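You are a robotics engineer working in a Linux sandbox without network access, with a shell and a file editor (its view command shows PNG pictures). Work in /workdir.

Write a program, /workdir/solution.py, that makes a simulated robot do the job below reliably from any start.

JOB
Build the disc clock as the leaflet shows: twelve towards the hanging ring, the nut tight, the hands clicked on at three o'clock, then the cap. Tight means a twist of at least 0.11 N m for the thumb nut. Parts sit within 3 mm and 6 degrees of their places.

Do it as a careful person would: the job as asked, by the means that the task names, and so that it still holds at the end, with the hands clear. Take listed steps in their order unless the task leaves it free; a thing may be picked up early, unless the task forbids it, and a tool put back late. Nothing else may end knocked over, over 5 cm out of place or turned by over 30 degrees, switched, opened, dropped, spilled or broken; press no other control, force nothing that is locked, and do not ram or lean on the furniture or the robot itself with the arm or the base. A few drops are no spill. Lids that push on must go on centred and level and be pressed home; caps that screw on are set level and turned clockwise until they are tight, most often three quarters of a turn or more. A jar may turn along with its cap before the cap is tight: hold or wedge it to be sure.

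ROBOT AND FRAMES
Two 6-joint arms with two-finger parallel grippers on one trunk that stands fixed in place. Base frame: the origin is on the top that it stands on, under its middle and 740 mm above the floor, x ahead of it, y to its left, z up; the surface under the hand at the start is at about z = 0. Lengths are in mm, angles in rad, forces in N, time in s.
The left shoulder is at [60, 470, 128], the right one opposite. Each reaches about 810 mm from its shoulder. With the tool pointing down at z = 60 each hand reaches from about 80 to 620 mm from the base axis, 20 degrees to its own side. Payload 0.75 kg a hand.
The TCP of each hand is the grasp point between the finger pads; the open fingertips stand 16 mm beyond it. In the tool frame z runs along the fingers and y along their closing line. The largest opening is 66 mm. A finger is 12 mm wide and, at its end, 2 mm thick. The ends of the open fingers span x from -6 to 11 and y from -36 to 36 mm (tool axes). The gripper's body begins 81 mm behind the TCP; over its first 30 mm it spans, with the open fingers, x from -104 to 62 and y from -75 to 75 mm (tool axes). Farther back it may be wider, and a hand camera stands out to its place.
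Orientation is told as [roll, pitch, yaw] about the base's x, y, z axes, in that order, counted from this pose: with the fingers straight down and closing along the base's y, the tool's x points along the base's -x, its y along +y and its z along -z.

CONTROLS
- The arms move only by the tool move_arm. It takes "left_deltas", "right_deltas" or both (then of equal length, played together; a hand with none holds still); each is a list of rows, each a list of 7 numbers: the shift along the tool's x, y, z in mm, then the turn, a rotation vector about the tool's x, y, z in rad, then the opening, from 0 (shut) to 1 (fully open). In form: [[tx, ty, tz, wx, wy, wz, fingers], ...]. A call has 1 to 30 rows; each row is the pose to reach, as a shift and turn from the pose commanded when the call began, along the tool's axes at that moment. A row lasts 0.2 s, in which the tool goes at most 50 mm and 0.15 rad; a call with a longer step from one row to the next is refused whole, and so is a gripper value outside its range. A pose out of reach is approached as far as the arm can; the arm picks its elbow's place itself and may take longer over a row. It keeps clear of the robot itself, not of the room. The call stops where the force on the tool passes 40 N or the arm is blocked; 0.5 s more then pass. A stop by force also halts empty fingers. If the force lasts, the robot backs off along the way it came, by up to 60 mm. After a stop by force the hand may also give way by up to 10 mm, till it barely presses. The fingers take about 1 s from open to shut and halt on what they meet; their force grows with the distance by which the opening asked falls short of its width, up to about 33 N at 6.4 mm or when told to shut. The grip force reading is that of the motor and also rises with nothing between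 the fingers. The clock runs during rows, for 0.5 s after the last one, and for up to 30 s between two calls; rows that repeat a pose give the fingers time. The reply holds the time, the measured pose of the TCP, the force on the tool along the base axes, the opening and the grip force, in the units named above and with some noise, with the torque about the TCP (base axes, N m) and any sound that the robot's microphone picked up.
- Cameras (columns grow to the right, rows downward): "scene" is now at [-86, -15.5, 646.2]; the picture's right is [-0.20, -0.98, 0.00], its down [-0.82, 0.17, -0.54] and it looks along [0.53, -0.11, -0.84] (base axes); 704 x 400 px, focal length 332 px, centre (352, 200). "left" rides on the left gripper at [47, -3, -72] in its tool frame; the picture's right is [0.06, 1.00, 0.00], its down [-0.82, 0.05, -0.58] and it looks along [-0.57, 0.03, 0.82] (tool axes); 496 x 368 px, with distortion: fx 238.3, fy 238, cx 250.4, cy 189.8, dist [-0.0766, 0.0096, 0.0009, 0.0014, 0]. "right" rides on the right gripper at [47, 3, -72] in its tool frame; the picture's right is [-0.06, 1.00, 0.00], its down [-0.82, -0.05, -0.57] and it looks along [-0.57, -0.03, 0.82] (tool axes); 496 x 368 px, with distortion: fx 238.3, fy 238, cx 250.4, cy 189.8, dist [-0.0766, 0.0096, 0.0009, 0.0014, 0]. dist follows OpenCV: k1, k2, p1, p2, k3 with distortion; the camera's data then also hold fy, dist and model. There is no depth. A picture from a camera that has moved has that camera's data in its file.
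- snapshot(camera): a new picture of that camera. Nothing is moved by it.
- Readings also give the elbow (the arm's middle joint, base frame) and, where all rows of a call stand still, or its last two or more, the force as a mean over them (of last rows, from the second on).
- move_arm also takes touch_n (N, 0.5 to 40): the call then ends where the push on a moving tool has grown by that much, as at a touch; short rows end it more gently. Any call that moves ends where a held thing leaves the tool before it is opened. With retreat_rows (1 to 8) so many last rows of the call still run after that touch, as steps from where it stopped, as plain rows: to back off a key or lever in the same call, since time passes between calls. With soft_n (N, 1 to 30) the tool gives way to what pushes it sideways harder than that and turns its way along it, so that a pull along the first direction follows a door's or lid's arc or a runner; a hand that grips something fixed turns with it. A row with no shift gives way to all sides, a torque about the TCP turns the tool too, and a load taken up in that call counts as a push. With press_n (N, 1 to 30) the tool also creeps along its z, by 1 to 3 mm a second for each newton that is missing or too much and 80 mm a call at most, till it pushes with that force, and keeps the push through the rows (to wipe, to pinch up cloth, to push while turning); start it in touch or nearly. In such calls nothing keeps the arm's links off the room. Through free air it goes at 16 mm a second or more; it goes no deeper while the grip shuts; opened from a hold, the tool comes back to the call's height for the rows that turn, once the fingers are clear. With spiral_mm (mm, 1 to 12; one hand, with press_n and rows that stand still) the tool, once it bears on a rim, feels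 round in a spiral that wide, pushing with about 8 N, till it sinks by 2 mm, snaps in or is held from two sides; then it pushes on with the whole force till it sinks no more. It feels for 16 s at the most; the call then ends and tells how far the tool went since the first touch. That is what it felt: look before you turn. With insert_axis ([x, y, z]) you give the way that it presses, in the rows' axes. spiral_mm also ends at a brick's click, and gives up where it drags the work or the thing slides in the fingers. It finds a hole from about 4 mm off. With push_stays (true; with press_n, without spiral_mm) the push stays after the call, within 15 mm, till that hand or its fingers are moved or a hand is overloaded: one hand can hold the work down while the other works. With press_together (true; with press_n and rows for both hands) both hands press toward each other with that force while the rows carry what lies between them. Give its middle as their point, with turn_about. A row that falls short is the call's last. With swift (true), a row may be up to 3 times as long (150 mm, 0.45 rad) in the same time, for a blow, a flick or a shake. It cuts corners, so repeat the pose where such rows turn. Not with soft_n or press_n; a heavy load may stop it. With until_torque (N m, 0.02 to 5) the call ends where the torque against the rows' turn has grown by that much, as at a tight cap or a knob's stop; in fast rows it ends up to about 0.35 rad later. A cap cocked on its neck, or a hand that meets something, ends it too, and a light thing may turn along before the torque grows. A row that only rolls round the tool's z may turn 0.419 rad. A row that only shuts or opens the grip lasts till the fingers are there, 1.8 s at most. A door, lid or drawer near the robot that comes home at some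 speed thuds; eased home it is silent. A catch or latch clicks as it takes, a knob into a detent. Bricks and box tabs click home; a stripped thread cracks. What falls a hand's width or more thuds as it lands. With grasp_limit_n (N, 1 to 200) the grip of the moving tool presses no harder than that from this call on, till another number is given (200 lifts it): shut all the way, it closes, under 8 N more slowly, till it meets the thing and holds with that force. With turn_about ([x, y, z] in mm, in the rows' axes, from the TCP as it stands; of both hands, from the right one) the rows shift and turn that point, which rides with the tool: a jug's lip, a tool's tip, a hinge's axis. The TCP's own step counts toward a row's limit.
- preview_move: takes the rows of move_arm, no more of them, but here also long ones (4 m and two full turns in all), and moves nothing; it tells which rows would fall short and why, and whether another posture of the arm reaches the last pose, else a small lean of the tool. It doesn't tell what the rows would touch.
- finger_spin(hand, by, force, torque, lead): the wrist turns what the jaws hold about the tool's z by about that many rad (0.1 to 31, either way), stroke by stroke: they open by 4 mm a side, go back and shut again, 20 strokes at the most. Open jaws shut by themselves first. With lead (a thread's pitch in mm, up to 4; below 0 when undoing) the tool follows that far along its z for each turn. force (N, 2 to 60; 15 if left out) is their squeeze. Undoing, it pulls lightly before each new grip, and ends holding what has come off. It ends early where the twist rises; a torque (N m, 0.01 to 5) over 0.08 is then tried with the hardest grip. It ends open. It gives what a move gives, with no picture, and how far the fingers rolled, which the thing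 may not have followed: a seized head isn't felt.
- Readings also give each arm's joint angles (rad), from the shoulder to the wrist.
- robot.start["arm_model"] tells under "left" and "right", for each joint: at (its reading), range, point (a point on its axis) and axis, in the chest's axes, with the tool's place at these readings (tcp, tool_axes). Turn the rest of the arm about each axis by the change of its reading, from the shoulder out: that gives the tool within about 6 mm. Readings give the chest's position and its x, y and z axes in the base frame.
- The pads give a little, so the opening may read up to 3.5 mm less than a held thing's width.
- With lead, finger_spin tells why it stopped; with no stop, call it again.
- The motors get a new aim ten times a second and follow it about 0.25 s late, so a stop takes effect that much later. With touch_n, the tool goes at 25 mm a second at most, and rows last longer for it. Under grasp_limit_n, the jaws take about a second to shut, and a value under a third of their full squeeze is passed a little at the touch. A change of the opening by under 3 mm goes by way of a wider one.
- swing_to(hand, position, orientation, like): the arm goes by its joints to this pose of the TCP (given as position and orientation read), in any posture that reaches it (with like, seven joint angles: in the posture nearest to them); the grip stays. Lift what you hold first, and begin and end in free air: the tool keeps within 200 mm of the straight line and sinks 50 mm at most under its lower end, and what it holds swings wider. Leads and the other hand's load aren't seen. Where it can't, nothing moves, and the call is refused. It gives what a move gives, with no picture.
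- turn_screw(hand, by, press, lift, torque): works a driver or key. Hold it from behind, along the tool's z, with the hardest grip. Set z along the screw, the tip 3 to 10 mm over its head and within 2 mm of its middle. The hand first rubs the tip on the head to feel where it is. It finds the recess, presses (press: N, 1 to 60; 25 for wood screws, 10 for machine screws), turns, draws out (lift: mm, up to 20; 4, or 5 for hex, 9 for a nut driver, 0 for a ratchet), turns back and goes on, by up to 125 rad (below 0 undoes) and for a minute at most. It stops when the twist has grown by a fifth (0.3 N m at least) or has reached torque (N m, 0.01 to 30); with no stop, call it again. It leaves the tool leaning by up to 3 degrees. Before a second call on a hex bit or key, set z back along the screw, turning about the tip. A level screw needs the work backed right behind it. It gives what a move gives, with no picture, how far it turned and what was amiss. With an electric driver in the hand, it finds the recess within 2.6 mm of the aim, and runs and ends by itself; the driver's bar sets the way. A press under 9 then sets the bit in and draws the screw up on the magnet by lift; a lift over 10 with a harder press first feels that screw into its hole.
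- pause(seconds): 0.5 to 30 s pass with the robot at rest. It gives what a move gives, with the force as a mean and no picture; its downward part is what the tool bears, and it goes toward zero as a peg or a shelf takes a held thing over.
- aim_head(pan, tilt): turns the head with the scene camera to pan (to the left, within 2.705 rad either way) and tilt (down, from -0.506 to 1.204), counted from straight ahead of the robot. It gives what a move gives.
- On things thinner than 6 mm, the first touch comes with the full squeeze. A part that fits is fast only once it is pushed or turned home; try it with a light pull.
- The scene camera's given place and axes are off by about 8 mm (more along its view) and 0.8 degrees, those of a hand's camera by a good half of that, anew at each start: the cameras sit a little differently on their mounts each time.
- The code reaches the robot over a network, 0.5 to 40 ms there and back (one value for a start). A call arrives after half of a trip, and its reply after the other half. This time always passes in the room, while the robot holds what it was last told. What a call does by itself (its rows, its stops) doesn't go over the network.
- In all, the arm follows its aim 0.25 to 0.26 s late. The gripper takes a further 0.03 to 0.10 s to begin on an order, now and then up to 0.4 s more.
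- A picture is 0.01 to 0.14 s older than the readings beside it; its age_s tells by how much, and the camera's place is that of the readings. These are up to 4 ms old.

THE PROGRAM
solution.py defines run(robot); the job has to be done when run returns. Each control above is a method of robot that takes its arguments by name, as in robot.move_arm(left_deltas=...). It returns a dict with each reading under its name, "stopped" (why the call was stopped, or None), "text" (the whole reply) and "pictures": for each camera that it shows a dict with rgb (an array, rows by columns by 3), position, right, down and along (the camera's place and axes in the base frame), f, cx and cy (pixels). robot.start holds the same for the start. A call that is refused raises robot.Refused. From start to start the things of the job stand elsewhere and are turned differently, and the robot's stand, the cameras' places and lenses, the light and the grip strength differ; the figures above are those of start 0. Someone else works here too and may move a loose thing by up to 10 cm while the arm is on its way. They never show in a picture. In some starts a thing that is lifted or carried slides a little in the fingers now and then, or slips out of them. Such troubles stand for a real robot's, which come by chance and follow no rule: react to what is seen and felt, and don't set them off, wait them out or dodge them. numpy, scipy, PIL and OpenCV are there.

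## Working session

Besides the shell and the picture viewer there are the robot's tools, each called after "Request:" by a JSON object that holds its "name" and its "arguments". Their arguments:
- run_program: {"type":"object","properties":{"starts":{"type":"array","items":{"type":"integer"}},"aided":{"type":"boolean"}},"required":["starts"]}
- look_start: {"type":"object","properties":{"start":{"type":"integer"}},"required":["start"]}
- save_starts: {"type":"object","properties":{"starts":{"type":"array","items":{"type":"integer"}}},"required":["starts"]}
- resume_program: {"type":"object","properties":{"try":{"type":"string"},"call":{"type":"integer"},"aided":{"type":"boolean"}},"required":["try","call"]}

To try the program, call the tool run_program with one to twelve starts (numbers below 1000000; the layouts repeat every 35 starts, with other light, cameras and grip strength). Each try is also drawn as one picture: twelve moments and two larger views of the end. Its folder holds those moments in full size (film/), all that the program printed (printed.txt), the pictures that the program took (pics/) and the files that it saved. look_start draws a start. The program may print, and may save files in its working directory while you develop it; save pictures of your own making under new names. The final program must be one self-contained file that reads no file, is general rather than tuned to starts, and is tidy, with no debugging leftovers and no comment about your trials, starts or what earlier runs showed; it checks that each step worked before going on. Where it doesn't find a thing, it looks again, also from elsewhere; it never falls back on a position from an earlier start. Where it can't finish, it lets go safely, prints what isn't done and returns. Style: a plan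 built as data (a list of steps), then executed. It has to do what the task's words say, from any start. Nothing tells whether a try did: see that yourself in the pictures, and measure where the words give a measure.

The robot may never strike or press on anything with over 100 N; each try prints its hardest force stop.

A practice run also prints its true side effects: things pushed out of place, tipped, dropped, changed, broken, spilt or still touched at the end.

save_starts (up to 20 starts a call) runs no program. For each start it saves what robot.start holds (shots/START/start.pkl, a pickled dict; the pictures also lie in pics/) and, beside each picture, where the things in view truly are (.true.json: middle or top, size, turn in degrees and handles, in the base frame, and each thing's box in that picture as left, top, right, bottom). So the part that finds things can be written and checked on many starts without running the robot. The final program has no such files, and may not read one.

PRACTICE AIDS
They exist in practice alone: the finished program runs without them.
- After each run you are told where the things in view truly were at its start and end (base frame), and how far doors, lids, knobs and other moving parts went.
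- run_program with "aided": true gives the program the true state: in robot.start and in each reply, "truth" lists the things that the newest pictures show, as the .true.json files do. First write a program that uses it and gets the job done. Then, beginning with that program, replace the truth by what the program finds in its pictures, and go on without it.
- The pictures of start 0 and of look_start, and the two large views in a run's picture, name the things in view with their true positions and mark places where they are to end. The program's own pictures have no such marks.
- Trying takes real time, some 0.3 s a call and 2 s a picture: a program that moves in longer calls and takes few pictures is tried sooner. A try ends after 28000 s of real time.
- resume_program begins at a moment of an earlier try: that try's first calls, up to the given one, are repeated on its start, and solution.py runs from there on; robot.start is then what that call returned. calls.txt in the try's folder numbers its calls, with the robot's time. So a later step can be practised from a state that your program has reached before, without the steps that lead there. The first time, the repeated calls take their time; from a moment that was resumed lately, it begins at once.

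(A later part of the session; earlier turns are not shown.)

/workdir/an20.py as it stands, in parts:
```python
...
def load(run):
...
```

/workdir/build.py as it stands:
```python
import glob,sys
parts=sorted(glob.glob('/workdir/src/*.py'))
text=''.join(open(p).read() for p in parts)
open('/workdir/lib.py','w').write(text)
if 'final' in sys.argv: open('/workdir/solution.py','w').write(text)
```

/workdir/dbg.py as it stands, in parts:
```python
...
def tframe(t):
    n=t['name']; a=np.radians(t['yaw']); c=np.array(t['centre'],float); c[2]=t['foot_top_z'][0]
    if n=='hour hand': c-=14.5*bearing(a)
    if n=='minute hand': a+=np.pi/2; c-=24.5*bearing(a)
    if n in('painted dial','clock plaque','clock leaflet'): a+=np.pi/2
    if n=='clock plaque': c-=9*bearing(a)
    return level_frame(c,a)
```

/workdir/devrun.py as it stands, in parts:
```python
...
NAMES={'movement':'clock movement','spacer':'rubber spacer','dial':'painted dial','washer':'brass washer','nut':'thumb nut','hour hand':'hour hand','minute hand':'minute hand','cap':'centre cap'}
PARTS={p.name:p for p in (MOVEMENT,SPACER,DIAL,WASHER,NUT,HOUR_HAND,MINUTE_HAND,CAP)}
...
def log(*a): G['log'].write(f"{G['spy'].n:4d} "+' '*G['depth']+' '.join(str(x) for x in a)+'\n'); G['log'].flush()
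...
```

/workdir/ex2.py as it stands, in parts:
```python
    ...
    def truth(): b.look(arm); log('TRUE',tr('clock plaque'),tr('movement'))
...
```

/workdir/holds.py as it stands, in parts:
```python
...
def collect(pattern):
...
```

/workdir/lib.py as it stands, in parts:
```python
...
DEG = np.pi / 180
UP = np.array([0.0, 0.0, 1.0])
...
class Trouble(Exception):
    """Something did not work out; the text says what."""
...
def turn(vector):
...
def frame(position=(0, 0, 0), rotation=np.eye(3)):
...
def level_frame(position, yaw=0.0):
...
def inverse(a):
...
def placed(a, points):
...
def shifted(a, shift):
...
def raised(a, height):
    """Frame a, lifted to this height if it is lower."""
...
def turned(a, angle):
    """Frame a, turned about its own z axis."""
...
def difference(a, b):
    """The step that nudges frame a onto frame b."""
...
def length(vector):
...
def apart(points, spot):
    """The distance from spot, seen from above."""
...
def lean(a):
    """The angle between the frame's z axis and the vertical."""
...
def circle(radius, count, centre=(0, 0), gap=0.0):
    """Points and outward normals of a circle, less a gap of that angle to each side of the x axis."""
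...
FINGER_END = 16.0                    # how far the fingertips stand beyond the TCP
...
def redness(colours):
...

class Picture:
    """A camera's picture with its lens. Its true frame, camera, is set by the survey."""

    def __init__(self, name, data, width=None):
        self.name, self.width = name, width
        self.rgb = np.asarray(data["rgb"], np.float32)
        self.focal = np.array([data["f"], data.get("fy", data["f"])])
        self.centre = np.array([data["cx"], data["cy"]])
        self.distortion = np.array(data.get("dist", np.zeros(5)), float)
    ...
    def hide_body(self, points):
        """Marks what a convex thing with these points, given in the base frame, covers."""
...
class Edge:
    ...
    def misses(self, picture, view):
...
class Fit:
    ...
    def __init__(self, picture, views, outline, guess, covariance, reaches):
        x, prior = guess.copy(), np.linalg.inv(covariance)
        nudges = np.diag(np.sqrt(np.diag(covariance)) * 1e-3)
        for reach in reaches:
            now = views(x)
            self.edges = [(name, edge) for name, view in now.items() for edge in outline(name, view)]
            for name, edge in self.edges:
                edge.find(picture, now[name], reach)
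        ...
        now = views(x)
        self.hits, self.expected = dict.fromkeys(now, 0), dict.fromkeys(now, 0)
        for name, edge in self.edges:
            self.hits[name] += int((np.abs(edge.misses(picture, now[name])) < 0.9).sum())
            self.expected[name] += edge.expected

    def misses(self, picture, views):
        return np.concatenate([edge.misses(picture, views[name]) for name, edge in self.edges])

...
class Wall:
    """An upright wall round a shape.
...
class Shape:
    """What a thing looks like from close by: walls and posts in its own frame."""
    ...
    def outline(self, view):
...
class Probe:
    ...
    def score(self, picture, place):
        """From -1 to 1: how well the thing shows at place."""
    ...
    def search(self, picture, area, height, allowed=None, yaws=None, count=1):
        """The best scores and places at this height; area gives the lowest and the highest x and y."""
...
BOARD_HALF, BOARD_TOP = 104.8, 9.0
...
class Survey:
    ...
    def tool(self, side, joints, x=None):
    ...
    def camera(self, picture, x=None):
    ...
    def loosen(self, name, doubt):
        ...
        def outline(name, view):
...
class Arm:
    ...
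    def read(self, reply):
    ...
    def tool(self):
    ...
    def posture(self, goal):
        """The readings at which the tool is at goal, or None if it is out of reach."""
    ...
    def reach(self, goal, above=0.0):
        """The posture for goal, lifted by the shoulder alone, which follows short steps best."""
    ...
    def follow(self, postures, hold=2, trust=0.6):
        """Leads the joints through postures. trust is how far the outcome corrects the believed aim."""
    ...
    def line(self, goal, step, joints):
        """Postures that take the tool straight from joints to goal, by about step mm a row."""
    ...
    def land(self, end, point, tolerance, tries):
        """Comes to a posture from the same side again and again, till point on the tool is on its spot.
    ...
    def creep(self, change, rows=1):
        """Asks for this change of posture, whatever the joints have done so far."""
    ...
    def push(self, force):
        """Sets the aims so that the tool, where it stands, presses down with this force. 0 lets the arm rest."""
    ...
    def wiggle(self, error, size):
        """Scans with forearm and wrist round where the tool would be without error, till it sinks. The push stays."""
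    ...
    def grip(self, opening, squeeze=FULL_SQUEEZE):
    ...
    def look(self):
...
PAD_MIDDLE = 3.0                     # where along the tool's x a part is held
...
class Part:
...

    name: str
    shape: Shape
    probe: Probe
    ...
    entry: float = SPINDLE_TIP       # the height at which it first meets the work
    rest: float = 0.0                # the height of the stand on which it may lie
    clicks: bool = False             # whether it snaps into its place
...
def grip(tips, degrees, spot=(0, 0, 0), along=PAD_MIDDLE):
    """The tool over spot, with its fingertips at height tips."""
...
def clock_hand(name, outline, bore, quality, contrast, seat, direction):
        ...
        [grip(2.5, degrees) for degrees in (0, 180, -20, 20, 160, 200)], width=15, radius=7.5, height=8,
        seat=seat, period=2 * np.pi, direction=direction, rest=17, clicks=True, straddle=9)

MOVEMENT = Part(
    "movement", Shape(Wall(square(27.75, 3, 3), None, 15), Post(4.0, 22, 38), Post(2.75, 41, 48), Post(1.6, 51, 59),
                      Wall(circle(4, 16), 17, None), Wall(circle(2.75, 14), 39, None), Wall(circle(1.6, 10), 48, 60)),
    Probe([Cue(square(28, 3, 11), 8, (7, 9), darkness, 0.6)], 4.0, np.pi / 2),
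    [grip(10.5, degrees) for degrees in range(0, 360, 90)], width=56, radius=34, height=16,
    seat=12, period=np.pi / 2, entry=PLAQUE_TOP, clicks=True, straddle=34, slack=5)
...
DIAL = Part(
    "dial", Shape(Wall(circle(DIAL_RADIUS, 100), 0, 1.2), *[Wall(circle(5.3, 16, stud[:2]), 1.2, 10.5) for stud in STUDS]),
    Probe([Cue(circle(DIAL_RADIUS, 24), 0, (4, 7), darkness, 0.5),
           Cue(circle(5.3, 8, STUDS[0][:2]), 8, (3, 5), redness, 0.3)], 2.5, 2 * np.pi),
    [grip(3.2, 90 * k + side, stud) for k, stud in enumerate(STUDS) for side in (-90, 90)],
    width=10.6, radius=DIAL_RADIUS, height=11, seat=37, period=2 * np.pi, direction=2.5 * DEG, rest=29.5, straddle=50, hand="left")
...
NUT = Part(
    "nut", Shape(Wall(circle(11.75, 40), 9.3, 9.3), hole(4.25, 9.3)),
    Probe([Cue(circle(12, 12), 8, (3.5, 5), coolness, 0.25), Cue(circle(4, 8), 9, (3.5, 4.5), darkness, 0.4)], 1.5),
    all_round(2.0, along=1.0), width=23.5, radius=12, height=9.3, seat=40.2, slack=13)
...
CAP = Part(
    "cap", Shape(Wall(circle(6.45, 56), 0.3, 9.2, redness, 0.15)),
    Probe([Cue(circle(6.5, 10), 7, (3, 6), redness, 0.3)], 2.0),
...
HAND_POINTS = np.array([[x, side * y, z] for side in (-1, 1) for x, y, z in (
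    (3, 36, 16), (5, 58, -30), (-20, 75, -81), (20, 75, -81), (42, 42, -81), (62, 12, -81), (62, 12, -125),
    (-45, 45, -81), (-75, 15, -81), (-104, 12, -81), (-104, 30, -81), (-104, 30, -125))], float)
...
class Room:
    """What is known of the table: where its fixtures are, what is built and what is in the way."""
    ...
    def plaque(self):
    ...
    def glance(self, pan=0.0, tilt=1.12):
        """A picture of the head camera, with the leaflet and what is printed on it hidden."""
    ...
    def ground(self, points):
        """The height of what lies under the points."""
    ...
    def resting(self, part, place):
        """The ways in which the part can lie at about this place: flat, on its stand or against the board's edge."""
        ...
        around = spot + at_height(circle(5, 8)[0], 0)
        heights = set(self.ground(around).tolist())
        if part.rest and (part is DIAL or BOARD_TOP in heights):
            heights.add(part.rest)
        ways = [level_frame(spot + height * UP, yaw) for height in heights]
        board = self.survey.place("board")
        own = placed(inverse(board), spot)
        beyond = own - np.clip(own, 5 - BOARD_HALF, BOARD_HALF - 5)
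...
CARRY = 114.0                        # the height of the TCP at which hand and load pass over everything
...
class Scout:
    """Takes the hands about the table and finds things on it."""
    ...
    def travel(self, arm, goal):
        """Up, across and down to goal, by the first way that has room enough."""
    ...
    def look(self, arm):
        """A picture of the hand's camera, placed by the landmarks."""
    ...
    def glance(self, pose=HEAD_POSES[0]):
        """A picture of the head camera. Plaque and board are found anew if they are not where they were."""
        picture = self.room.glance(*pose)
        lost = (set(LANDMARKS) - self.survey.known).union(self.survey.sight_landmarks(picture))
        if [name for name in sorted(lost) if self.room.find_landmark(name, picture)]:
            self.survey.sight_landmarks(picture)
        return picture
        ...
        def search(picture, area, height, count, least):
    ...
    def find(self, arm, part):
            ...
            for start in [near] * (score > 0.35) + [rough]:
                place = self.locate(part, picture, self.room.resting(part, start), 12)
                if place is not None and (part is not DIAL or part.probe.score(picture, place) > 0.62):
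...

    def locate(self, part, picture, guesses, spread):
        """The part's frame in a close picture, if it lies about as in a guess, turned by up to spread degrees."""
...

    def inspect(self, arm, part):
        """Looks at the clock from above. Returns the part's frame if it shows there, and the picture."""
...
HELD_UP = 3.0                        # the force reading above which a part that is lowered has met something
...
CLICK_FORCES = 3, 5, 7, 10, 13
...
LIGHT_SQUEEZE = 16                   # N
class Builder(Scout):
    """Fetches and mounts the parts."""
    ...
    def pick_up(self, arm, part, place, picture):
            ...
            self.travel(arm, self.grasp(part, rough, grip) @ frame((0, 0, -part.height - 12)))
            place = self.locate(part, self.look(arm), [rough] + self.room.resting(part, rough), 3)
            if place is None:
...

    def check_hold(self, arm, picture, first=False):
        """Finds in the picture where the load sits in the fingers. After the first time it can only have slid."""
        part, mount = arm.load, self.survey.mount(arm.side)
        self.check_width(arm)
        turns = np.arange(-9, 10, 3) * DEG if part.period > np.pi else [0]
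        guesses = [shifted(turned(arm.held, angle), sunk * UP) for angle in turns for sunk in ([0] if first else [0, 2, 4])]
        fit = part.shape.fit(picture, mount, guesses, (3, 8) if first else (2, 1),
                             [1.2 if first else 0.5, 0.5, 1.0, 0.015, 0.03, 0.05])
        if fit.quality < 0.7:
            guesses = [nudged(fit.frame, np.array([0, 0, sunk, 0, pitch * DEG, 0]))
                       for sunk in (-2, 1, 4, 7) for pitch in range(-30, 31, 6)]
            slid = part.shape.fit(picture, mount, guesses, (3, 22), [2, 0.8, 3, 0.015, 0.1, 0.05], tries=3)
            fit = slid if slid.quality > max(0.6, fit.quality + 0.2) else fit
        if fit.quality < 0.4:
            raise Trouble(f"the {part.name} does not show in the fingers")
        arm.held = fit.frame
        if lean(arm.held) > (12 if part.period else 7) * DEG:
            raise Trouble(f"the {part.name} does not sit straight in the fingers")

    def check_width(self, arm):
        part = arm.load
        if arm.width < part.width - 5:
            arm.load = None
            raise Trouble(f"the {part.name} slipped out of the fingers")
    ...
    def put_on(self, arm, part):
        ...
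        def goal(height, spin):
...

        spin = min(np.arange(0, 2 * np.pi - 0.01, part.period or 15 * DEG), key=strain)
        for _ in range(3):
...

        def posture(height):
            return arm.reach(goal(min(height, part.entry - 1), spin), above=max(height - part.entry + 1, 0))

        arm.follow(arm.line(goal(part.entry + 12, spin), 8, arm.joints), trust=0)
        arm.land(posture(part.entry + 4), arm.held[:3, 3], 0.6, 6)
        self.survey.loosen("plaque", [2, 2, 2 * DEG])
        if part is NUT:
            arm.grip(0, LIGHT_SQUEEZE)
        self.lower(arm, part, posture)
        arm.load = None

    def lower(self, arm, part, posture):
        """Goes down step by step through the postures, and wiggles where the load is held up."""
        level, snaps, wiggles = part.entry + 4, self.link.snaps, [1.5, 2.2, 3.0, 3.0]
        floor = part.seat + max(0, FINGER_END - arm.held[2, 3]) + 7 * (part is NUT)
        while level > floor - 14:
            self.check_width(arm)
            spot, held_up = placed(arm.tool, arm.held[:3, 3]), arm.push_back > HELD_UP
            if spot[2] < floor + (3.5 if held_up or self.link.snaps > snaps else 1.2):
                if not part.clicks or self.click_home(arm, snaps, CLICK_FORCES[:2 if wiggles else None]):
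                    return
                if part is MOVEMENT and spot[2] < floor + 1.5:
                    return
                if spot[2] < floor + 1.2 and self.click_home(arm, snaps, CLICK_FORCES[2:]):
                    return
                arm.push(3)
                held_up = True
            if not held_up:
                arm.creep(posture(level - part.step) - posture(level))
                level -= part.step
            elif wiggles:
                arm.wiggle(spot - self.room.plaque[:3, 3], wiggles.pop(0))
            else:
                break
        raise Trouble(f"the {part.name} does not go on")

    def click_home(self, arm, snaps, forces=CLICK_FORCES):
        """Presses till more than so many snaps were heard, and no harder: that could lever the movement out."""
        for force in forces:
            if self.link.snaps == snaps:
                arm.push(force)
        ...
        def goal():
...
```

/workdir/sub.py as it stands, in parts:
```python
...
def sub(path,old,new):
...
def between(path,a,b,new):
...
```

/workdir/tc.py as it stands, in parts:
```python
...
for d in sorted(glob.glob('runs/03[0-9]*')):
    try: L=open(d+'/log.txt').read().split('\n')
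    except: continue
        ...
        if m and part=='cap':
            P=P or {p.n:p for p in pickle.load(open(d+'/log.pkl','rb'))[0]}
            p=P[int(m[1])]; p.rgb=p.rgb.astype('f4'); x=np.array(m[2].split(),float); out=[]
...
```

View /workdir/tmp/a.png

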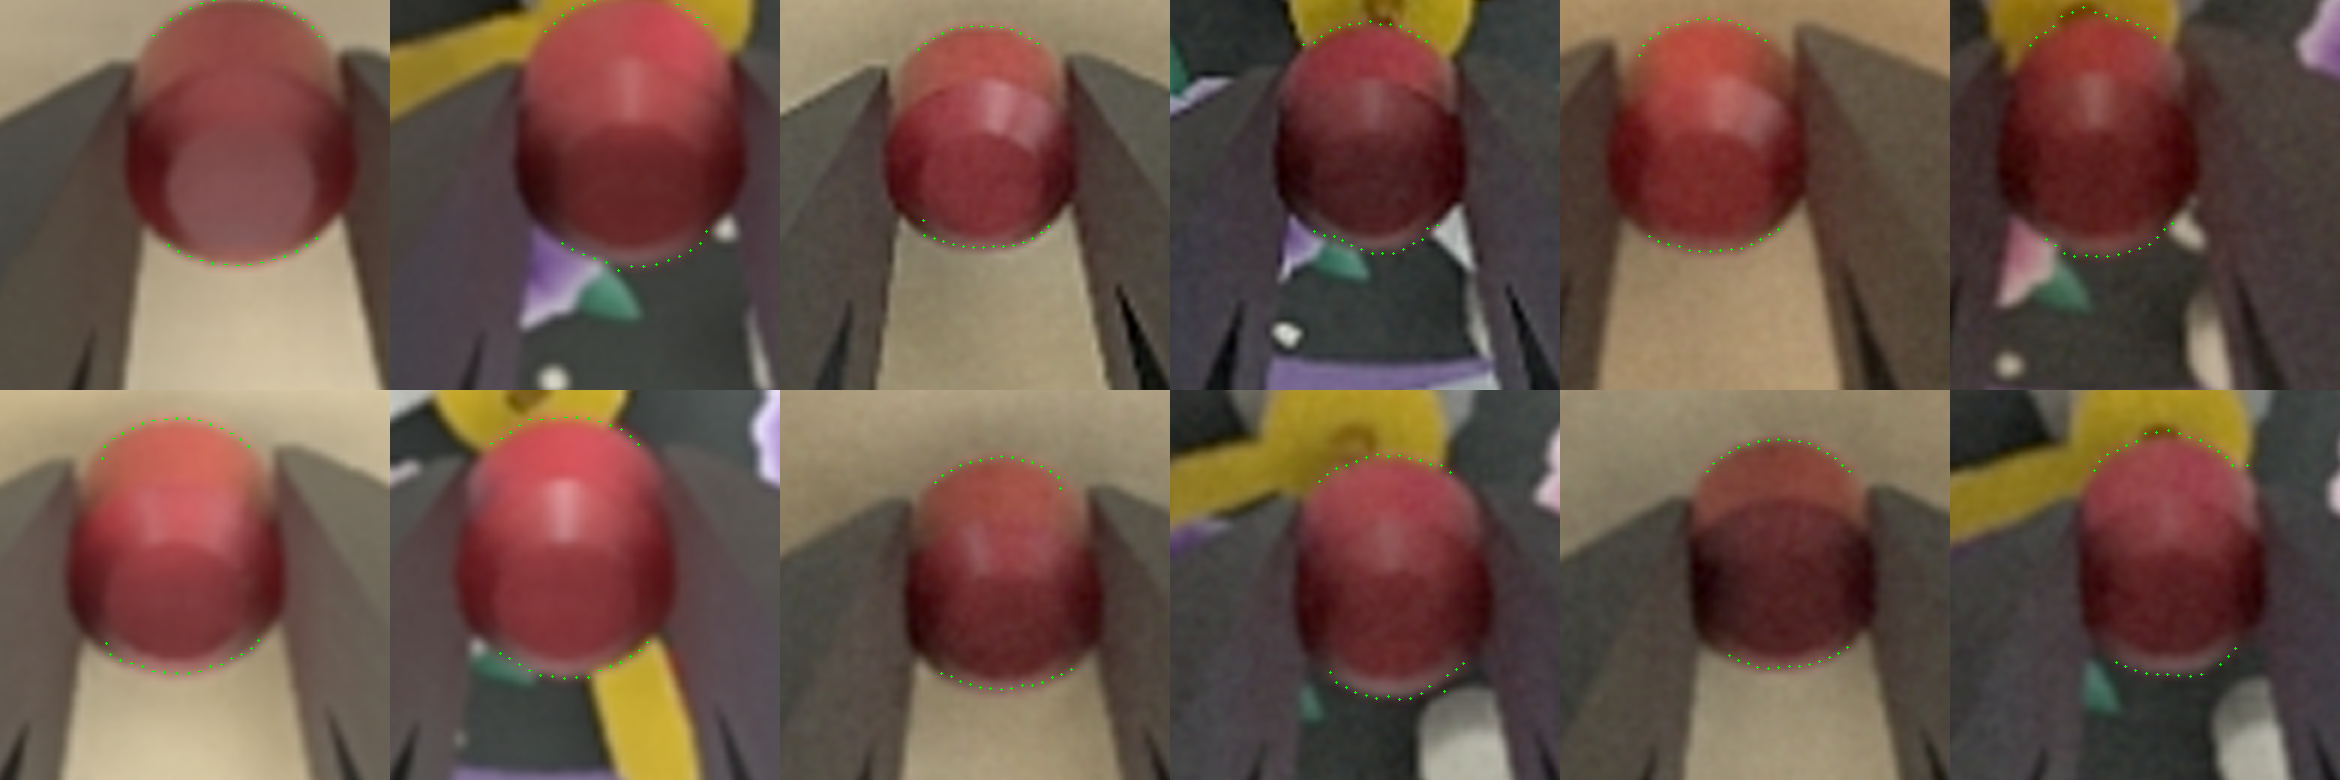

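```bash
cd /workdir && cat sub.py
python3 - <<'E'
from sub import *
sub(B,'''class Picture:''','''def red_tinge(colours):
    return np.minimum(redness(colours), 0.4)


class Picture:''')
sub(B,'''        self.hits, self.expected = dict.fromkeys(now, 0), dict.fromkeys(now, 0)
        for name, edge in self.edges:
            self.hits[name] += int((np.abs(edge.misses(picture, now[name])) < 0.9).sum())
            self.expected[name] += edge.expected
''','''        self.hits, self.expected = dict.fromkeys(now, 0), dict.fromkeys(now, 0)
        for name, edge in self.edges:
            self.hits[name] += int((np.abs(edge.misses(picture, now[name])) < 0.9).sum())
            self.expected[name] += edge.expected
        closeness = (1 / (1 + (self.misses(picture, now) / 0.5) ** 2)).sum() / max(sum(self.expected.values()), 25)
        self.merit = closeness - 0.01 * min(self.surprise, 15)
''')
sub(E,'''Shape(Wall(circle(6.45, 56), 0.3, 9.2, redness, 0.15))''','''Shape(Wall(circle(6.45, 56), 0.2, 9.4, red_tinge, 0.15, noise=1.5))''')
sub(E,'''    rest: float = 0.0 ''','''    droop: float = 0.0               # by which it may tip onto its blade when it lies on something flat
    rest: float = 0.0 ''')
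sub(E,'''direction=direction, rest=17, clicks=True''','''direction=direction, droop=7.3 / (outline[0][-1] - 7.5), rest=17,
        clicks=True''')
sub(R,'''        heights = set(self.ground(around).tolist())
        if part.rest and (part is DIAL or BOARD_TOP in heights):
            heights.add(part.rest)
        ways = [level_frame(spot + height * UP, yaw) for height in heights]
''','''        heights = set(self.ground(around).tolist())
        ways = [level_frame(spot + height * UP, yaw) @ frame(UP * part.radius * droop, turn((0, droop, 0)))
                for height in heights for droop in {0, part.droop}]
        if part.rest and (part is DIAL or BOARD_TOP in heights):
            ways.append(level_frame(spot + part.rest * UP, yaw))
''')
between(S,'''    def locate(self, part, picture, guesses, spread):''','''    def inspect(''','''    def locate(self, part, picture, rough, spread, seen=False):
        """The part's frame in a close picture, if it is about at rough, turned by up to spread degrees.

        Each way in which it can lie is tried; if it was seen before, also just as it is in rough.
        """
        turns = np.arange(-spread, spread + 1, 3) * DEG if part.period else [0]
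        ray, fits = placed(rough, UP * part.height / 2) - picture.camera[:3, 3], []
        for way in self.room.resting(part, rough) + [rough] * seen:
            way = shifted(way, ray * [1, 1, 0] * (way - rough)[2, 3] / ray[2])
            tilt = 0.02 if lean(way) < 0.1 else 0.04
            fits.append(part.shape.fit(picture, picture.camera, [turned(way, angle) for angle in turns], (14, 14),
                                       [2, 2, 1, tilt, tilt, 0.05], tries=2))
        fit = max(fits, key=lambda each: each.merit)
        colours = part.probe.score(picture, fit.frame)
        return fit.frame if fit.quality > 0.55 and colours > 0 and fit.quality + colours / 2 > 0.8 else None

''')
sub(S,'''self.locate(part, picture, self.room.resting(part, start), 12)''','''self.locate(part, picture, start, 12)''')
sub(H,'''self.locate(part, self.look(arm), [rough] + self.room.resting(part, rough), 3)''','''self.locate(part, self.look(arm), rough, 3, seen=True)''')
E
python3 build.py; cat > tl2.py <<'E'
import re,glob,pickle,sys,numpy as np,devrun,lib
from lib import *
from devrun import PARTS,NAMES
from dbg import tframe
devrun.log=lambda *a:None
lib.Shape.fit=lib.Shape.fit.__wrapped__; lib.Scout.locate=lib.Scout.locate.__wrapped__
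class Sv:
    def place(s,n): return getattr(s.p,n)
sv=Sv(); sc=Scout.__new__(Scout); sc.room=Room(None,sv); rng=np.random.default_rng(0); order=list(PARTS.values())
n=0
for d in sorted(glob.glob(sys.argv[1])):
    try: L=open(d+'/log.txt').read().split('\n')
    except: continue
    P=None; last=None
    for l in L:
        m=re.search(r'^ *(\d+)( +)locate (.*?) \[(.*?)\] y(\S+) t(\S+)',l)
        if m and m[3] in PARTS:
            P=P or {p.n:p for p in pickle.load(open(d+'/log.pkl','rb'))[0]}
            p=P.get(int(m[1]))
            if p is None or NAMES[m[3]] not in p.truth: continue
            p.rgb=p.rgb.astype('f4'); part=PARTS[m[3]]; x=np.array(m[4].split(),float); sv.p=p; sc.room.built=order[:order.index(part)]
            if x[2]>32: continue
            second=len(m[2])>1 and last is not None
            c=p.camera[:3,3]; z=part.rest or 4.5; mid=x+UP*part.height/2
            g=last if second else level_frame(x+(mid-c)*(z-x[2])/(mid-c)[2]+np.r_[rng.normal(0,1.5,2),0],float(m[5])*DEG+rng.normal()*.05)
            f=sc.locate(part,p,g,3 if second else 12,second); last=f
            t=p.truth[NAMES[m[3]]]; n+=1
            if f is None or abs(f[2,3]-x[2])>1.5 or abs(lean(f)/DEG-float(m[6]))>2 or abs(lean(f)/DEG-t['tilt'])>3:
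                print(d[5:],m[1],m[3],'2nd' if second else '1st','true',t['foot_top_z'][0],t['tilt'],'old',x[2],m[6],'new',None if f is None else (round(f[2,3],1),round(lean(f)/DEG,1)))
print(n)
E
python3 tl2.py 'runs/03[0-9]*'
```

```text
D='src/d_arm.py'; H='src/h_builder.py'; E='src/e_parts.py'; I='src/i_plan.py'; R='src/f_room.py'; S='src/g_scout.py'; B='src/b_picture.py'; C='src/c_survey.py'; A='src/a_geometry.py'
def sub(path,old,new):
    s=open(path).read(); assert s.count(old)==1,(path,old[:60],s.count(old)); open(path,'w').write(s.replace(old,new))
def between(path,a,b,new):
    s=open(path).read(); i=s.index(a); j=s.index(b,i) if b else len(s); open(path,'w').write(s[:i]+new+s[j:])
030_start1 67 spacer 2nd true -2.0 20 old 5.1 16.7 new (np.float64(5.6), 20.6)
030_start18 67 movement 2nd true 12.0 9 old 16.0 8.7 new None
030_start18 92 spacer 1st true -3.0 29 old -0.0 0.1 new (np.float64(7.9), 31.0)
030_start18 138 spacer 1st true -3.0 29 old 9.1 0.4 new (np.float64(7.9), 33.2)
030_start18 155 spacer 1st true -3.0 29 old -0.2 0.1 new (np.float64(8.7), 33.9)
030_start18 172 spacer 1st true -3.0 29 old 6.7 22.3 new (np.float64(7.9), 31.1)
030_start23 172 washer 1st true 17.0 0 old 15.7 1.1 new (np.float64(9.8), 0.2)
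030_start23 174 washer 2nd true 17.0 0 old 14.9 2.8 new (np.float64(15.0), 0.4)
030_start26 156 washer 2nd true 17.0 0 old 15.9 3.2 new (np.float64(16.3), 0.2)
030_start31 159 washer 1st true 17.0 0 old 16.2 1.1 new (np.float64(9.9), 0.3)
030_start31 161 washer 2nd true 17.0 0 old 15.8 3.5 new (np.float64(15.6), 0.8)
030_start4 160 washer 2nd true 17.0 0 old 16.5 3.4 new (np.float64(16.2), 0.9)
030_start4 371 minute hand 1st true 17.0 0 old 16.1 1.1 new (np.float64(9.4), 0.2)
032_start18 92 spacer 1st true -3.0 29 old -0.2 0.4 new (np.float64(7.5), 31.0)
033_start23 242 nut 1st true -2.0 50 old 7.0 44.4 new (np.float64(8.6), 50.2)
034_start23 230 nut 1st true -2.0 50 old 6.7 31.6 new (np.float64(8.7), 49.8)
034_start23 493 cap 1st true 9.0 0 old 8.1 2.9 new (np.float64(8.9), 0.1)
037_start17 99 spacer 1st true 9.0 0 old 1.2 2.4 new (np.float64(9.0), 0.4)
037_start21 185 washer 1st true 17.0 0 old 10.1 1.7 new (np.float64(16.5), 0.3)
037_start21 423 minute hand 2nd true 17.0 0 old 11.3 3.4 new (np.float64(16.1), 0.1)
037_start21 497 minute hand 1st true 3.0 8 old 8.1 2.6 new (np.float64(9.7), 8.8)
037_start21 499 minute hand 2nd true 3.0 8 old 8.4 5.6 new (np.float64(9.5), 10.0)
037_start25 55 spacer 1st true -2.0 21 old 5.0 18.2 new (np.float64(5.7), 21.4)
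037_start25 57 spacer 2nd true -2.0 21 old 4.8 17.6 new (np.float64(4.8), 15.7)
037_start25 413 minute hand 1st true -6.0 8 old -0.9 1.4 new (np.float64(0.8), 10.1)
037_start25 415 minute hand 2nd true -6.0 8 old -1.1 3.3 new (np.float64(0.6), 9.4)
037_start34 160 washer 1st true 17.0 0 old 15.5 1.0 new (np.float64(10.0), 0.4)
037_start6 160 washer 1st true 17.0 0 old 11.1 2.3 new (np.float64(16.4), 0.2)
198
```

```bash
cd /workdir && python3 - <<'E'
from sub import *
sub(S,'''            fits.append(part.shape.fit(picture, picture.camera, [turned(way, angle) for angle in turns], (14, 14),
                                       [2, 2, 1, tilt, tilt, 0.05], tries=2))
        fit = max(fits, key=lambda each: each.merit)
''','''            fit = part.shape.fit(picture, picture.camera, [turned(way, angle) for angle in turns], (14, 14),
                                 [2, 2, 1, tilt, tilt, 0.05], tries=2)
            fits.append((fit.merit + 0.04 * (0 < part.rest == way[2, 3]), fit))
        fit = max(fits, key=lambda each: each[0])[1]
''')
between(H,'''    def check_hold(''','''    def check_width(''','''    def check_hold(self, arm, picture, first=False):
        """Finds in the picture where the load sits in the fingers. After the first time it can only have slid."""
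        part, mount, pinch = arm.load, self.survey.mount(arm.side), frame((PAD_MIDDLE, 0, FINGER_END - 3))

        def slid(sinks, pitches=(0,), yaws=(0,)):
            return [pinch @ frame(sink * UP, turn((0, pitch * DEG, yaw * DEG))) @ inverse(pinch) @ arm.held
                    for sink in sinks for pitch in pitches for yaw in (yaws if part.period > np.pi else (0,))]

        self.check_width(arm)
        guesses = slid([0] if first else [0, 2, 4], yaws=range(-9, 10, 3))
        fit = part.shape.fit(picture, mount, guesses, (3, 8) if first else (2, 1),
                             [1.2 if first else 0.5, 0.5, 1.0, 0.015, 0.03, 0.05])
        if fit.quality < 0.7:
            guesses = slid(range(-2, 12), pitches=range(-30, 31, 5)) + slid((0, 3), yaws=range(-44, 45, 2))
            other = part.shape.fit(picture, mount, guesses, (3, 4), [0.8, 0.6, 1.0, 0.015, 0.06, 0.05], tries=3)
            fit = other if other.quality > max(0.6, fit.quality + 0.2) else fit
        if fit.quality < 0.4:
            raise Trouble(f"the {part.name} does not show in the fingers")
        arm.held = fit.frame
        if lean(arm.held) > (12 if part.period else 7) * DEG:
            raise Trouble(f"the {part.name} does not sit straight in the fingers")

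''')
between(H,'''        spin = min(np.arange(0, 2 * np.pi - 0.01''','''    def click_home(''','''        def posture(height):
            return arm.reach(goal(min(height, part.entry - 1), spin), above=max(height - part.entry + 1, 0))

        spin = min(np.arange(0, 2 * np.pi - 0.01, part.period or 15 * DEG), key=strain)
        self.offered.append(part)
        for _ in range(5):
            self.travel(arm, raised(goal(part.entry + 12, spin), CARRY - 14))
            picture = self.look(arm)
            self.check_hold(arm, picture)
            if "plaque" in picture.landmarks and apart(arm.tool[:3, 3], goal(0, spin)[:3, 3]) < 9:
                arm.follow(arm.line(goal(part.entry + 12, spin), 8, arm.joints), trust=0)
                arm.land(posture(part.entry + 4), arm.held[:3, 3], 0.6, 6)
                if self.is_as_believed(arm):
                    break
        else:
            raise Trouble(f"the {part.name} cannot be brought over its place")
        self.survey.loosen("plaque", [2, 2, 2 * DEG])
        if part is NUT:
            arm.grip(0, LIGHT_SQUEEZE)
        self.lower(arm, part, posture)
        arm.load = None

    def is_as_believed(self, arm):
        """Looks whether the load has slid or the plaque has shifted."""
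        before = inverse(self.room.plaque) @ arm.tool @ arm.held
        self.check_hold(arm, self.look(arm))
        change = difference(before, inverse(self.room.plaque) @ arm.tool @ arm.held)
        return length(change[:2]) < 1.3 and abs(change[2]) < 2.5 and length(change[3:]) < 3 * DEG

    def lower(self, arm, part, posture):
        """Goes down step by step through the postures, and wiggles where the load is held up."""
        level, snaps, wiggles = part.entry + 4, self.link.snaps, [1.5, 2.2, 3.0, 3.0]
        floor = part.seat + max(0, FINGER_END - arm.held[2, 3]) + 7 * (part is NUT)
        while level > floor - 14:
            self.check_width(arm)
            spot, held_up = placed(arm.tool, arm.held[:3, 3]), arm.push_back > HELD_UP
            if part.clicks and spot[2] < floor - 6 and self.link.snaps == snaps:
                break
            if spot[2] < floor + (3.5 if held_up or self.link.snaps > snaps else 1.2):
                if not part.clicks or self.click_home(arm, snaps, CLICK_FORCES[:2 if wiggles else None]):
                    return
                if part is MOVEMENT and spot[2] < floor + 1.5:
                    return
                if spot[2] < floor + 1.2 and self.click_home(arm, snaps, CLICK_FORCES[2:]):
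                    return
                arm.push(3)
                held_up = True
            if not held_up:
                arm.creep(posture(level - part.step) - posture(level))
                level -= part.step
            elif wiggles:
                arm.wiggle(spot - self.room.plaque[:3, 3], wiggles.pop(0))
            else:
                break
        raise Trouble(f"the {part.name} does not go on")

''')
E
python3 build.py; cat th.py
```

```text
import re,glob,pickle,sys,numpy as np,devrun,lib
from lib import *
from devrun import PARTS,fr
from holds import collect
devrun.log=lambda *a:None
lib.Shape.fit=lib.Shape.fit.__wrapped__
items=collect(sys.argv[1]); only=sys.argv[2:] 
for run,n,name,p in items:
    if only and name not in only: continue
    p.rgb=p.rgb.astype('f4'); part=PARTS[name]; L=[l for l in open(f'runs/{run}/log.txt')]
    i=[k for k,l in enumerate(L) if l[:4].strip()==str(n) and 'check_hold >' in l][0]
    first='put_on' not in [m[1] for l in L[:i] for m in [re.search(r'(pick_up|put_on) >',l)] if m][-1]
    m=re.search(r'was \[(.*?)\] y(\S+) t(\S+) truth-in-tool \[(.*?)\].* t(\d+)>',L[i])
    if first: held=frame(np.array(m[1].split(),float),turn(UP*float(m[2])*DEG)@np.diag([1.,-1,-1]))
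    turns=np.arange(-9,10,3)*DEG if part.period>np.pi else [0]
    fit=part.shape.fit(p,p.mount,[turned(held,a) for a in turns],(3,8),[1.2,0.5,1.0,.015,.03,.05] if first else [.6,.3,1.5,.015,.03,.05])
    guesses=[nudged(fit.frame,np.array([0,0,s,0,pi*DEG,0])) for s in (-2,1,4,7) for pi in range(-30,31,6)]
    slid=part.shape.fit(p,p.mount,guesses,(3,22),[2,.8,3,.015,.1,.05],tries=3)
    print(run[4:],n,name[:6],'1st' if first else '2nd','was',held[:3,3],'->',fit.frame[:3,3],f't{lean(fit.frame)/DEG:.1f} q{fit.quality:.2f} s{fit.surprise:.0f} | slid',slid.frame[:3,3],f't{lean(slid.frame)/DEG:.0f} q{slid.quality:.2f} | true z',m[4].split()[2],'t',m[5])
    held=fit.frame
```

```bash
cd /workdir && python3 - <<'E'
from sub import *
sub(H,'''            if part.clicks and spot[2] < floor - 6 and self.link.snaps == snaps:
                break
''','')
sub(H,'''                arm.push(3)
                held_up = True
            if not held_up:
                arm.creep(posture(level - part.step) - posture(level))
                level -= part.step
            elif wiggles:
''','''                arm.push(3)
                spot, held_up = placed(arm.tool, arm.held[:3, 3]), True
            if not held_up:
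                arm.creep(posture(level - part.step) - posture(level))
                level -= part.step
            elif wiggles and spot[2] > floor - 6:
''')
E
python3 build.py; cat > th.py <<'E'
import re,glob,pickle,sys,numpy as np,devrun,lib,types
from lib import *
from devrun import PARTS,fr
from holds import collect
devrun.log=lambda *a:None
Q=[]
f0=lib.Shape.fit.__wrapped__
def f1(*a,**k): r=f0(*a,**k); Q.append(round(r.quality,2)); return r
lib.Shape.fit=f1; ch=Builder.check_hold.__wrapped__
items=collect(sys.argv[1]); only=sys.argv[2:]; N=0
for run,n,name,p in items:
    if only and name not in only: continue
    p.rgb=p.rgb.astype('f4'); part=PARTS[name]; L=[l for l in open(f'runs/{run}/log.txt')]
    i=[k for k,l in enumerate(L) if l[:4].strip()==str(n) and 'check_hold >' in l][0]
    first='put_on' not in [m[1] for l in L[:i] for m in [re.search(r'(pick_up|put_on) >',l)] if m][-1]
    m=re.search(r'was \[(.*?)\] y(\S+) t(\S+) truth-in-tool \[(.*?)\].* t(\d+)>',L[i])
    if not m: continue
    tz=float(m[4].split()[2])
    if first: held=frame(np.array(m[1].split(),float),turn(UP*float(m[2])*DEG)@np.diag([1.,-1,-1])); tz0=tz
    arm=types.SimpleNamespace(load=part,held=held,side=p.name); b=types.SimpleNamespace(check_width=lambda a:0,survey=types.SimpleNamespace(mount=lambda s:p.mount))
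    Q.clear(); err=''; N+=1
    try: ch(b,arm,p,first)
    except Trouble as e: err=str(e)
    d=difference(held,arm.held)
    if err or len(Q)>1 or (not first and (length(d[:2])>.8 or abs(d[2]-(tz-tz0))>2 or length(d[3:])>2*DEG)) or only:
        print(run[4:],n,name[:6],'1st' if first else '2nd','d',d[:3],d[3:]/DEG,Q,'true dz',round(tz-tz0,1),'t',m[5],err)
    held=arm.held
print(N)
E
python3 th.py '03[0-9]*'; python3 th.py '037*' cap
```

```text
start17 551 cap 1st d [-0.3 -0.1  0.4] [-0.  -0.3 -0. ] [1.0] true dz 0.0 t 0 
start17 554 cap 2nd d [-0.3  0.2  1.3] [-0.   0.3 -0. ] [0.84] true dz -0.7 t 1 
start21 574 cap 1st d [ 0.  -0.   0.2] [-0.  -0.2  0. ] [0.97] true dz 0.0 t 1 
start21 576 cap 2nd d [-0.4  0.   1.4] [0.  0.2 0. ] [0.83] true dz 0.1 t 1 
start25 461 cap 1st d [-0.5 -0.   0.2] [-0.  -0.1  0. ] [0.97] true dz 0.0 t 1 
start25 463 cap 2nd d [ 0.  -0.  -0.1] [-0.   0.1 -0. ] [0.79] true dz -0.4 t 1 
start34 433 cap 1st d [ 0.2 -0.1  0.3] [-0.  -0.2 -0. ] [0.94] true dz 0.0 t 0 
start34 435 cap 2nd d [ 0. -0.  0.] [0. 0. 0.] [0.94] true dz -1.0 t 2 
start6 454 cap 1st d [ 0.1 -0.   0.2] [-0.  -0.1  0. ] [0.79] true dz 0.0 t 0 
start6 456 cap 2nd d [ 0.1 -0.3  0. ] [ 0. -0.  0.] [0.9] true dz 1.0 t 3 
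start6 538 cap 1st d [-0.6 -0.1  0.2] [-0.  -0.1 -0. ] [1.0] true dz 0.0 t 1 
start6 540 cap 2nd d [-0.3 -0.4  0.3] [ 0.  -0.1  0. ] [0.67, 0.0] true dz 0.3 t 2 
12Traceback (most recent call last):
  File "/workdir/th.py", line 22, in <module>
    try: ch(b,arm,p,first)
         ~~^^^^^^^^^^^^^^^
  File "/workdir/lib.py", line 1510, in check_hold
    raise Trouble(f"the {part.name} does not sit straight in the fingers")
          ~~~~~~~^^^^^^^^^^^^^^^^^^^^^^^^^^^^^^^^^^^^^^^^^^^^^^^^^^^^^^^^^
  File "/workdir/devrun.py", line 68, in _tinit
    if sys._getframe(1).f_code.co_name!='reach' or sys._getframe(3).f_code.co_name!='travel': log('TROUBLE',*a); G['troubles'].append(f"{G['spy'].n}:{a[0]}")
                                                                                                                                         ^^^^^^^^^^
AttributeError: 'NoneType' object has no attribute 'n'
```

```bash
cd /workdir && python3 - <<'E'
from sub import *
sub(H,'''            guesses = slid(range(-2, 12), pitches=range(-30, 31, 5)) + slid((0, 3), yaws=range(-44, 45, 2))
            other = part.shape.fit(picture, mount, guesses, (3, 4), [0.8, 0.6, 1.0, 0.015, 0.06, 0.05], tries=3)
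''','''            groups = [slid([sink], pitches) for sink in range(-2, 12, 2) for pitches in ([0], range(-30, 31, 5))]
            groups += [slid([0, 3], yaws=range(-44, 45, 2))]
            other = max((part.shape.fit(picture, mount, guesses, (3, 4), [0.8, 0.6, 1.0, 0.015, 0.06, 0.05])
                         for guesses in groups), key=lambda each: each.merit)
''')
E
python3 build.py; sed -i 's/^devrun.log=.*/devrun.log=lambda *a:None; Trouble.__init__=devrun._ti/; s/,Q,/,Q[:1],max(Q[1:]+[0]),/' th.py; time python3 th.py '03[0-9]*'
```

```text
start1 75 spacer 1st d [-0.4 -0.  -0.6] [  0.2 -18.7   0.4] [0.57] 0.98 true dz 0.0 t 20 the spacer does not sit straight in the fingers
start18 52 moveme 2nd d [ 0. -0.  0.] [-0.1  0.1 -0. ] [0.94] 0 true dz -3.4 t 1 
start18 77 moveme 2nd d [-0. -0.  0.] [0. 0. 0.] [0.96] 0 true dz -2.6 t 0 
start23 70 spacer 1st d [ 0.4  0.1 -1.4] [ 0.2 30.9 -0.5] [0.21] 0.92 true dz 0.0 t 30 the spacer does not sit straight in the fingers
start23 185 washer 2nd d [-0.3 -0.   1. ] [ 0.1 -2.3  0. ] [0.64] 0.84 true dz 1.8 t 2 
start26 166 washer 2nd d [ 0.8  0.2 -0.9] [ 0.  -2.1  0. ] [0.79] 0 true dz 0.9 t 3 
start31 44 moveme 2nd d [-0.  -0.   0.2] [0.1 0.  0.1] [0.97] 0 true dz -4.9 t 0 
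start31 455 cap 2nd d [-0.6 -0.1  1.8] [-0.   0.1 -0. ] [0.67] 0.83 true dz 0.5 t 1 
start4 37 moveme 2nd d [0.  0.  0.1] [ 0.  -0.1  0. ] [0.89] 0 true dz -3.1 t 0 
start4 167 washer 1st d [-1.2 -0.2  0.1] [0.  0.1 0. ] [0.59] 0.73 true dz 0.0 t 1 
start18 106 spacer 1st d [ 2.6 -0.  -0.8] [-0.1 -0.3  0. ] [0.56] 0.73 true dz 0.0 t 32 
start23 252 nut 1st d [ 0.5 -0.   3.5] [ -0.3 -34.8  -0.7] [0.15] 0.67 true dz 0.0 t 46 the nut does not sit straight in the fingers
start23 242 nut 1st d [ 0.1 -0.6  7. ] [  0.  -31.2   0.1] [0.18] 0.62 true dz 0.0 t 50 the nut does not sit straight in the fingers
start23 265 nut 1st d [-0.4 -0.   0. ] [ 0.  0. -0.] [0.46] 0.46 true dz 0.0 t 1 
start12 38 moveme 2nd d [ 0.1  0.  -0. ] [-0.1  0.  -0. ] [0.93] 0 true dz -3.4 t 0 
start17 158 dial 2nd d [ 0.1 -0.   0. ] [-0.2  0.  -0.1] [0.75] 0 true dz -2.2 t 0 
start17 518 minute 2nd d [ 0.1 -0.1 -0.1] [ 0.   0.2 -0.1] [0.94] 0 true dz -2.9 t 0 
start17 554 cap 2nd d [-0.3  0.2  1.3] [-0.   0.3 -0. ] [0.84] 0 true dz -0.7 t 1 
start21 80 spacer 1st d [-1.  -0.2  1.2] [  0.2 -17.8   0.5] [0.52] 0.88 true dz 0.0 t 0 the spacer does not sit straight in the fingers
start21 195 washer 1st d [-0.4 -0.3  0.8] [ 0.   1.5 -0. ] [0.67] 0.76 true dz 0.0 t 0 
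start21 434 minute 2nd d [-0.   0.  -0.2] [ 0.  -0.2  0.2] [0.87] 0 true dz 2.8 t 4 
start21 511 minute 2nd d [ 0.2 -0.  -0.3] [-0.  -0.2 -0. ] [0.93] 0 true dz -2.4 t 3 
start25 65 spacer 1st d [-1.4 -0.1 -0.2] [ -0.4 -21.9  -0.9] [0.68] 0.89 true dz 0.0 t 23 the spacer does not sit straight in the fingers
start25 397 minute 2nd d [-1.3 -0.2  2.1] [ -0.1   0.1 -19.2] [0.45] 0.71 true dz 0.0 t 2 
start25 427 minute 2nd d [-0.2 -0.1  0.8] [-0.2 -1.1  0.3] [0.73] 0 true dz -2.8 t 3 
start34 39 moveme 2nd d [0.1 0.  0. ] [-0.   0.   0.1] [0.93] 0 true dz -4.9 t 0 
start34 173 washer 2nd d [-0.8  0.   1.4] [-0.1  0.   0. ] [0.88] 0 true dz 1.0 t 1 
start6 40 moveme 2nd d [-0.  -0.   0.1] [ 0.  -0.1  0.1] [0.94] 0 true dz -2.2 t 0 
start6 540 cap 2nd d [-0.3 -0.4  0.3] [ 0.  -0.1  0. ] [0.67] 0.84 true dz 0.3 t 2 
180
real	0m14.356s
user	0m12.832s
sys	0m1.724s
```

```bash
cd /workdir && python3 - <<'E'
from sub import *
sub(H,'''            groups += [slid([0, 3], yaws=range(-44, 45, 2))]
''','''            groups += [slid([sink], yaws=range(-44, 45, 2)) for sink in (0, 3) if part.period > np.pi]
''')
sub(S,'''        picture = self.room.glance(*pose)
''','''        picture = self.room.glance(*pose)
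        for arm in self.arms.values():
            picture.hide_body(placed(arm.tool, HAND_POINTS))
''')
E
python3 build.py; python3 th.py '037_start25' | grep 397; cat build.py; cat solution.py
```

```text
start25 397 minute 2nd d [ 0.1  0.  -0.6] [ -0.1   0.5 -18.9] [0.45] 0.83 true dz 0.0 t 2 
import glob,sys
parts=sorted(glob.glob('/workdir/src/*.py'))
text=''.join(open(p).read() for p in parts)
open('/workdir/lib.py','w').write(text)
if 'final' in sys.argv: open('/workdir/solution.py','w').write(text)
import sys; sys.path.insert(0,'/workdir')
import devrun,lib
lib.ATTEMPTS=4
def run(robot): devrun.main(robot)
```

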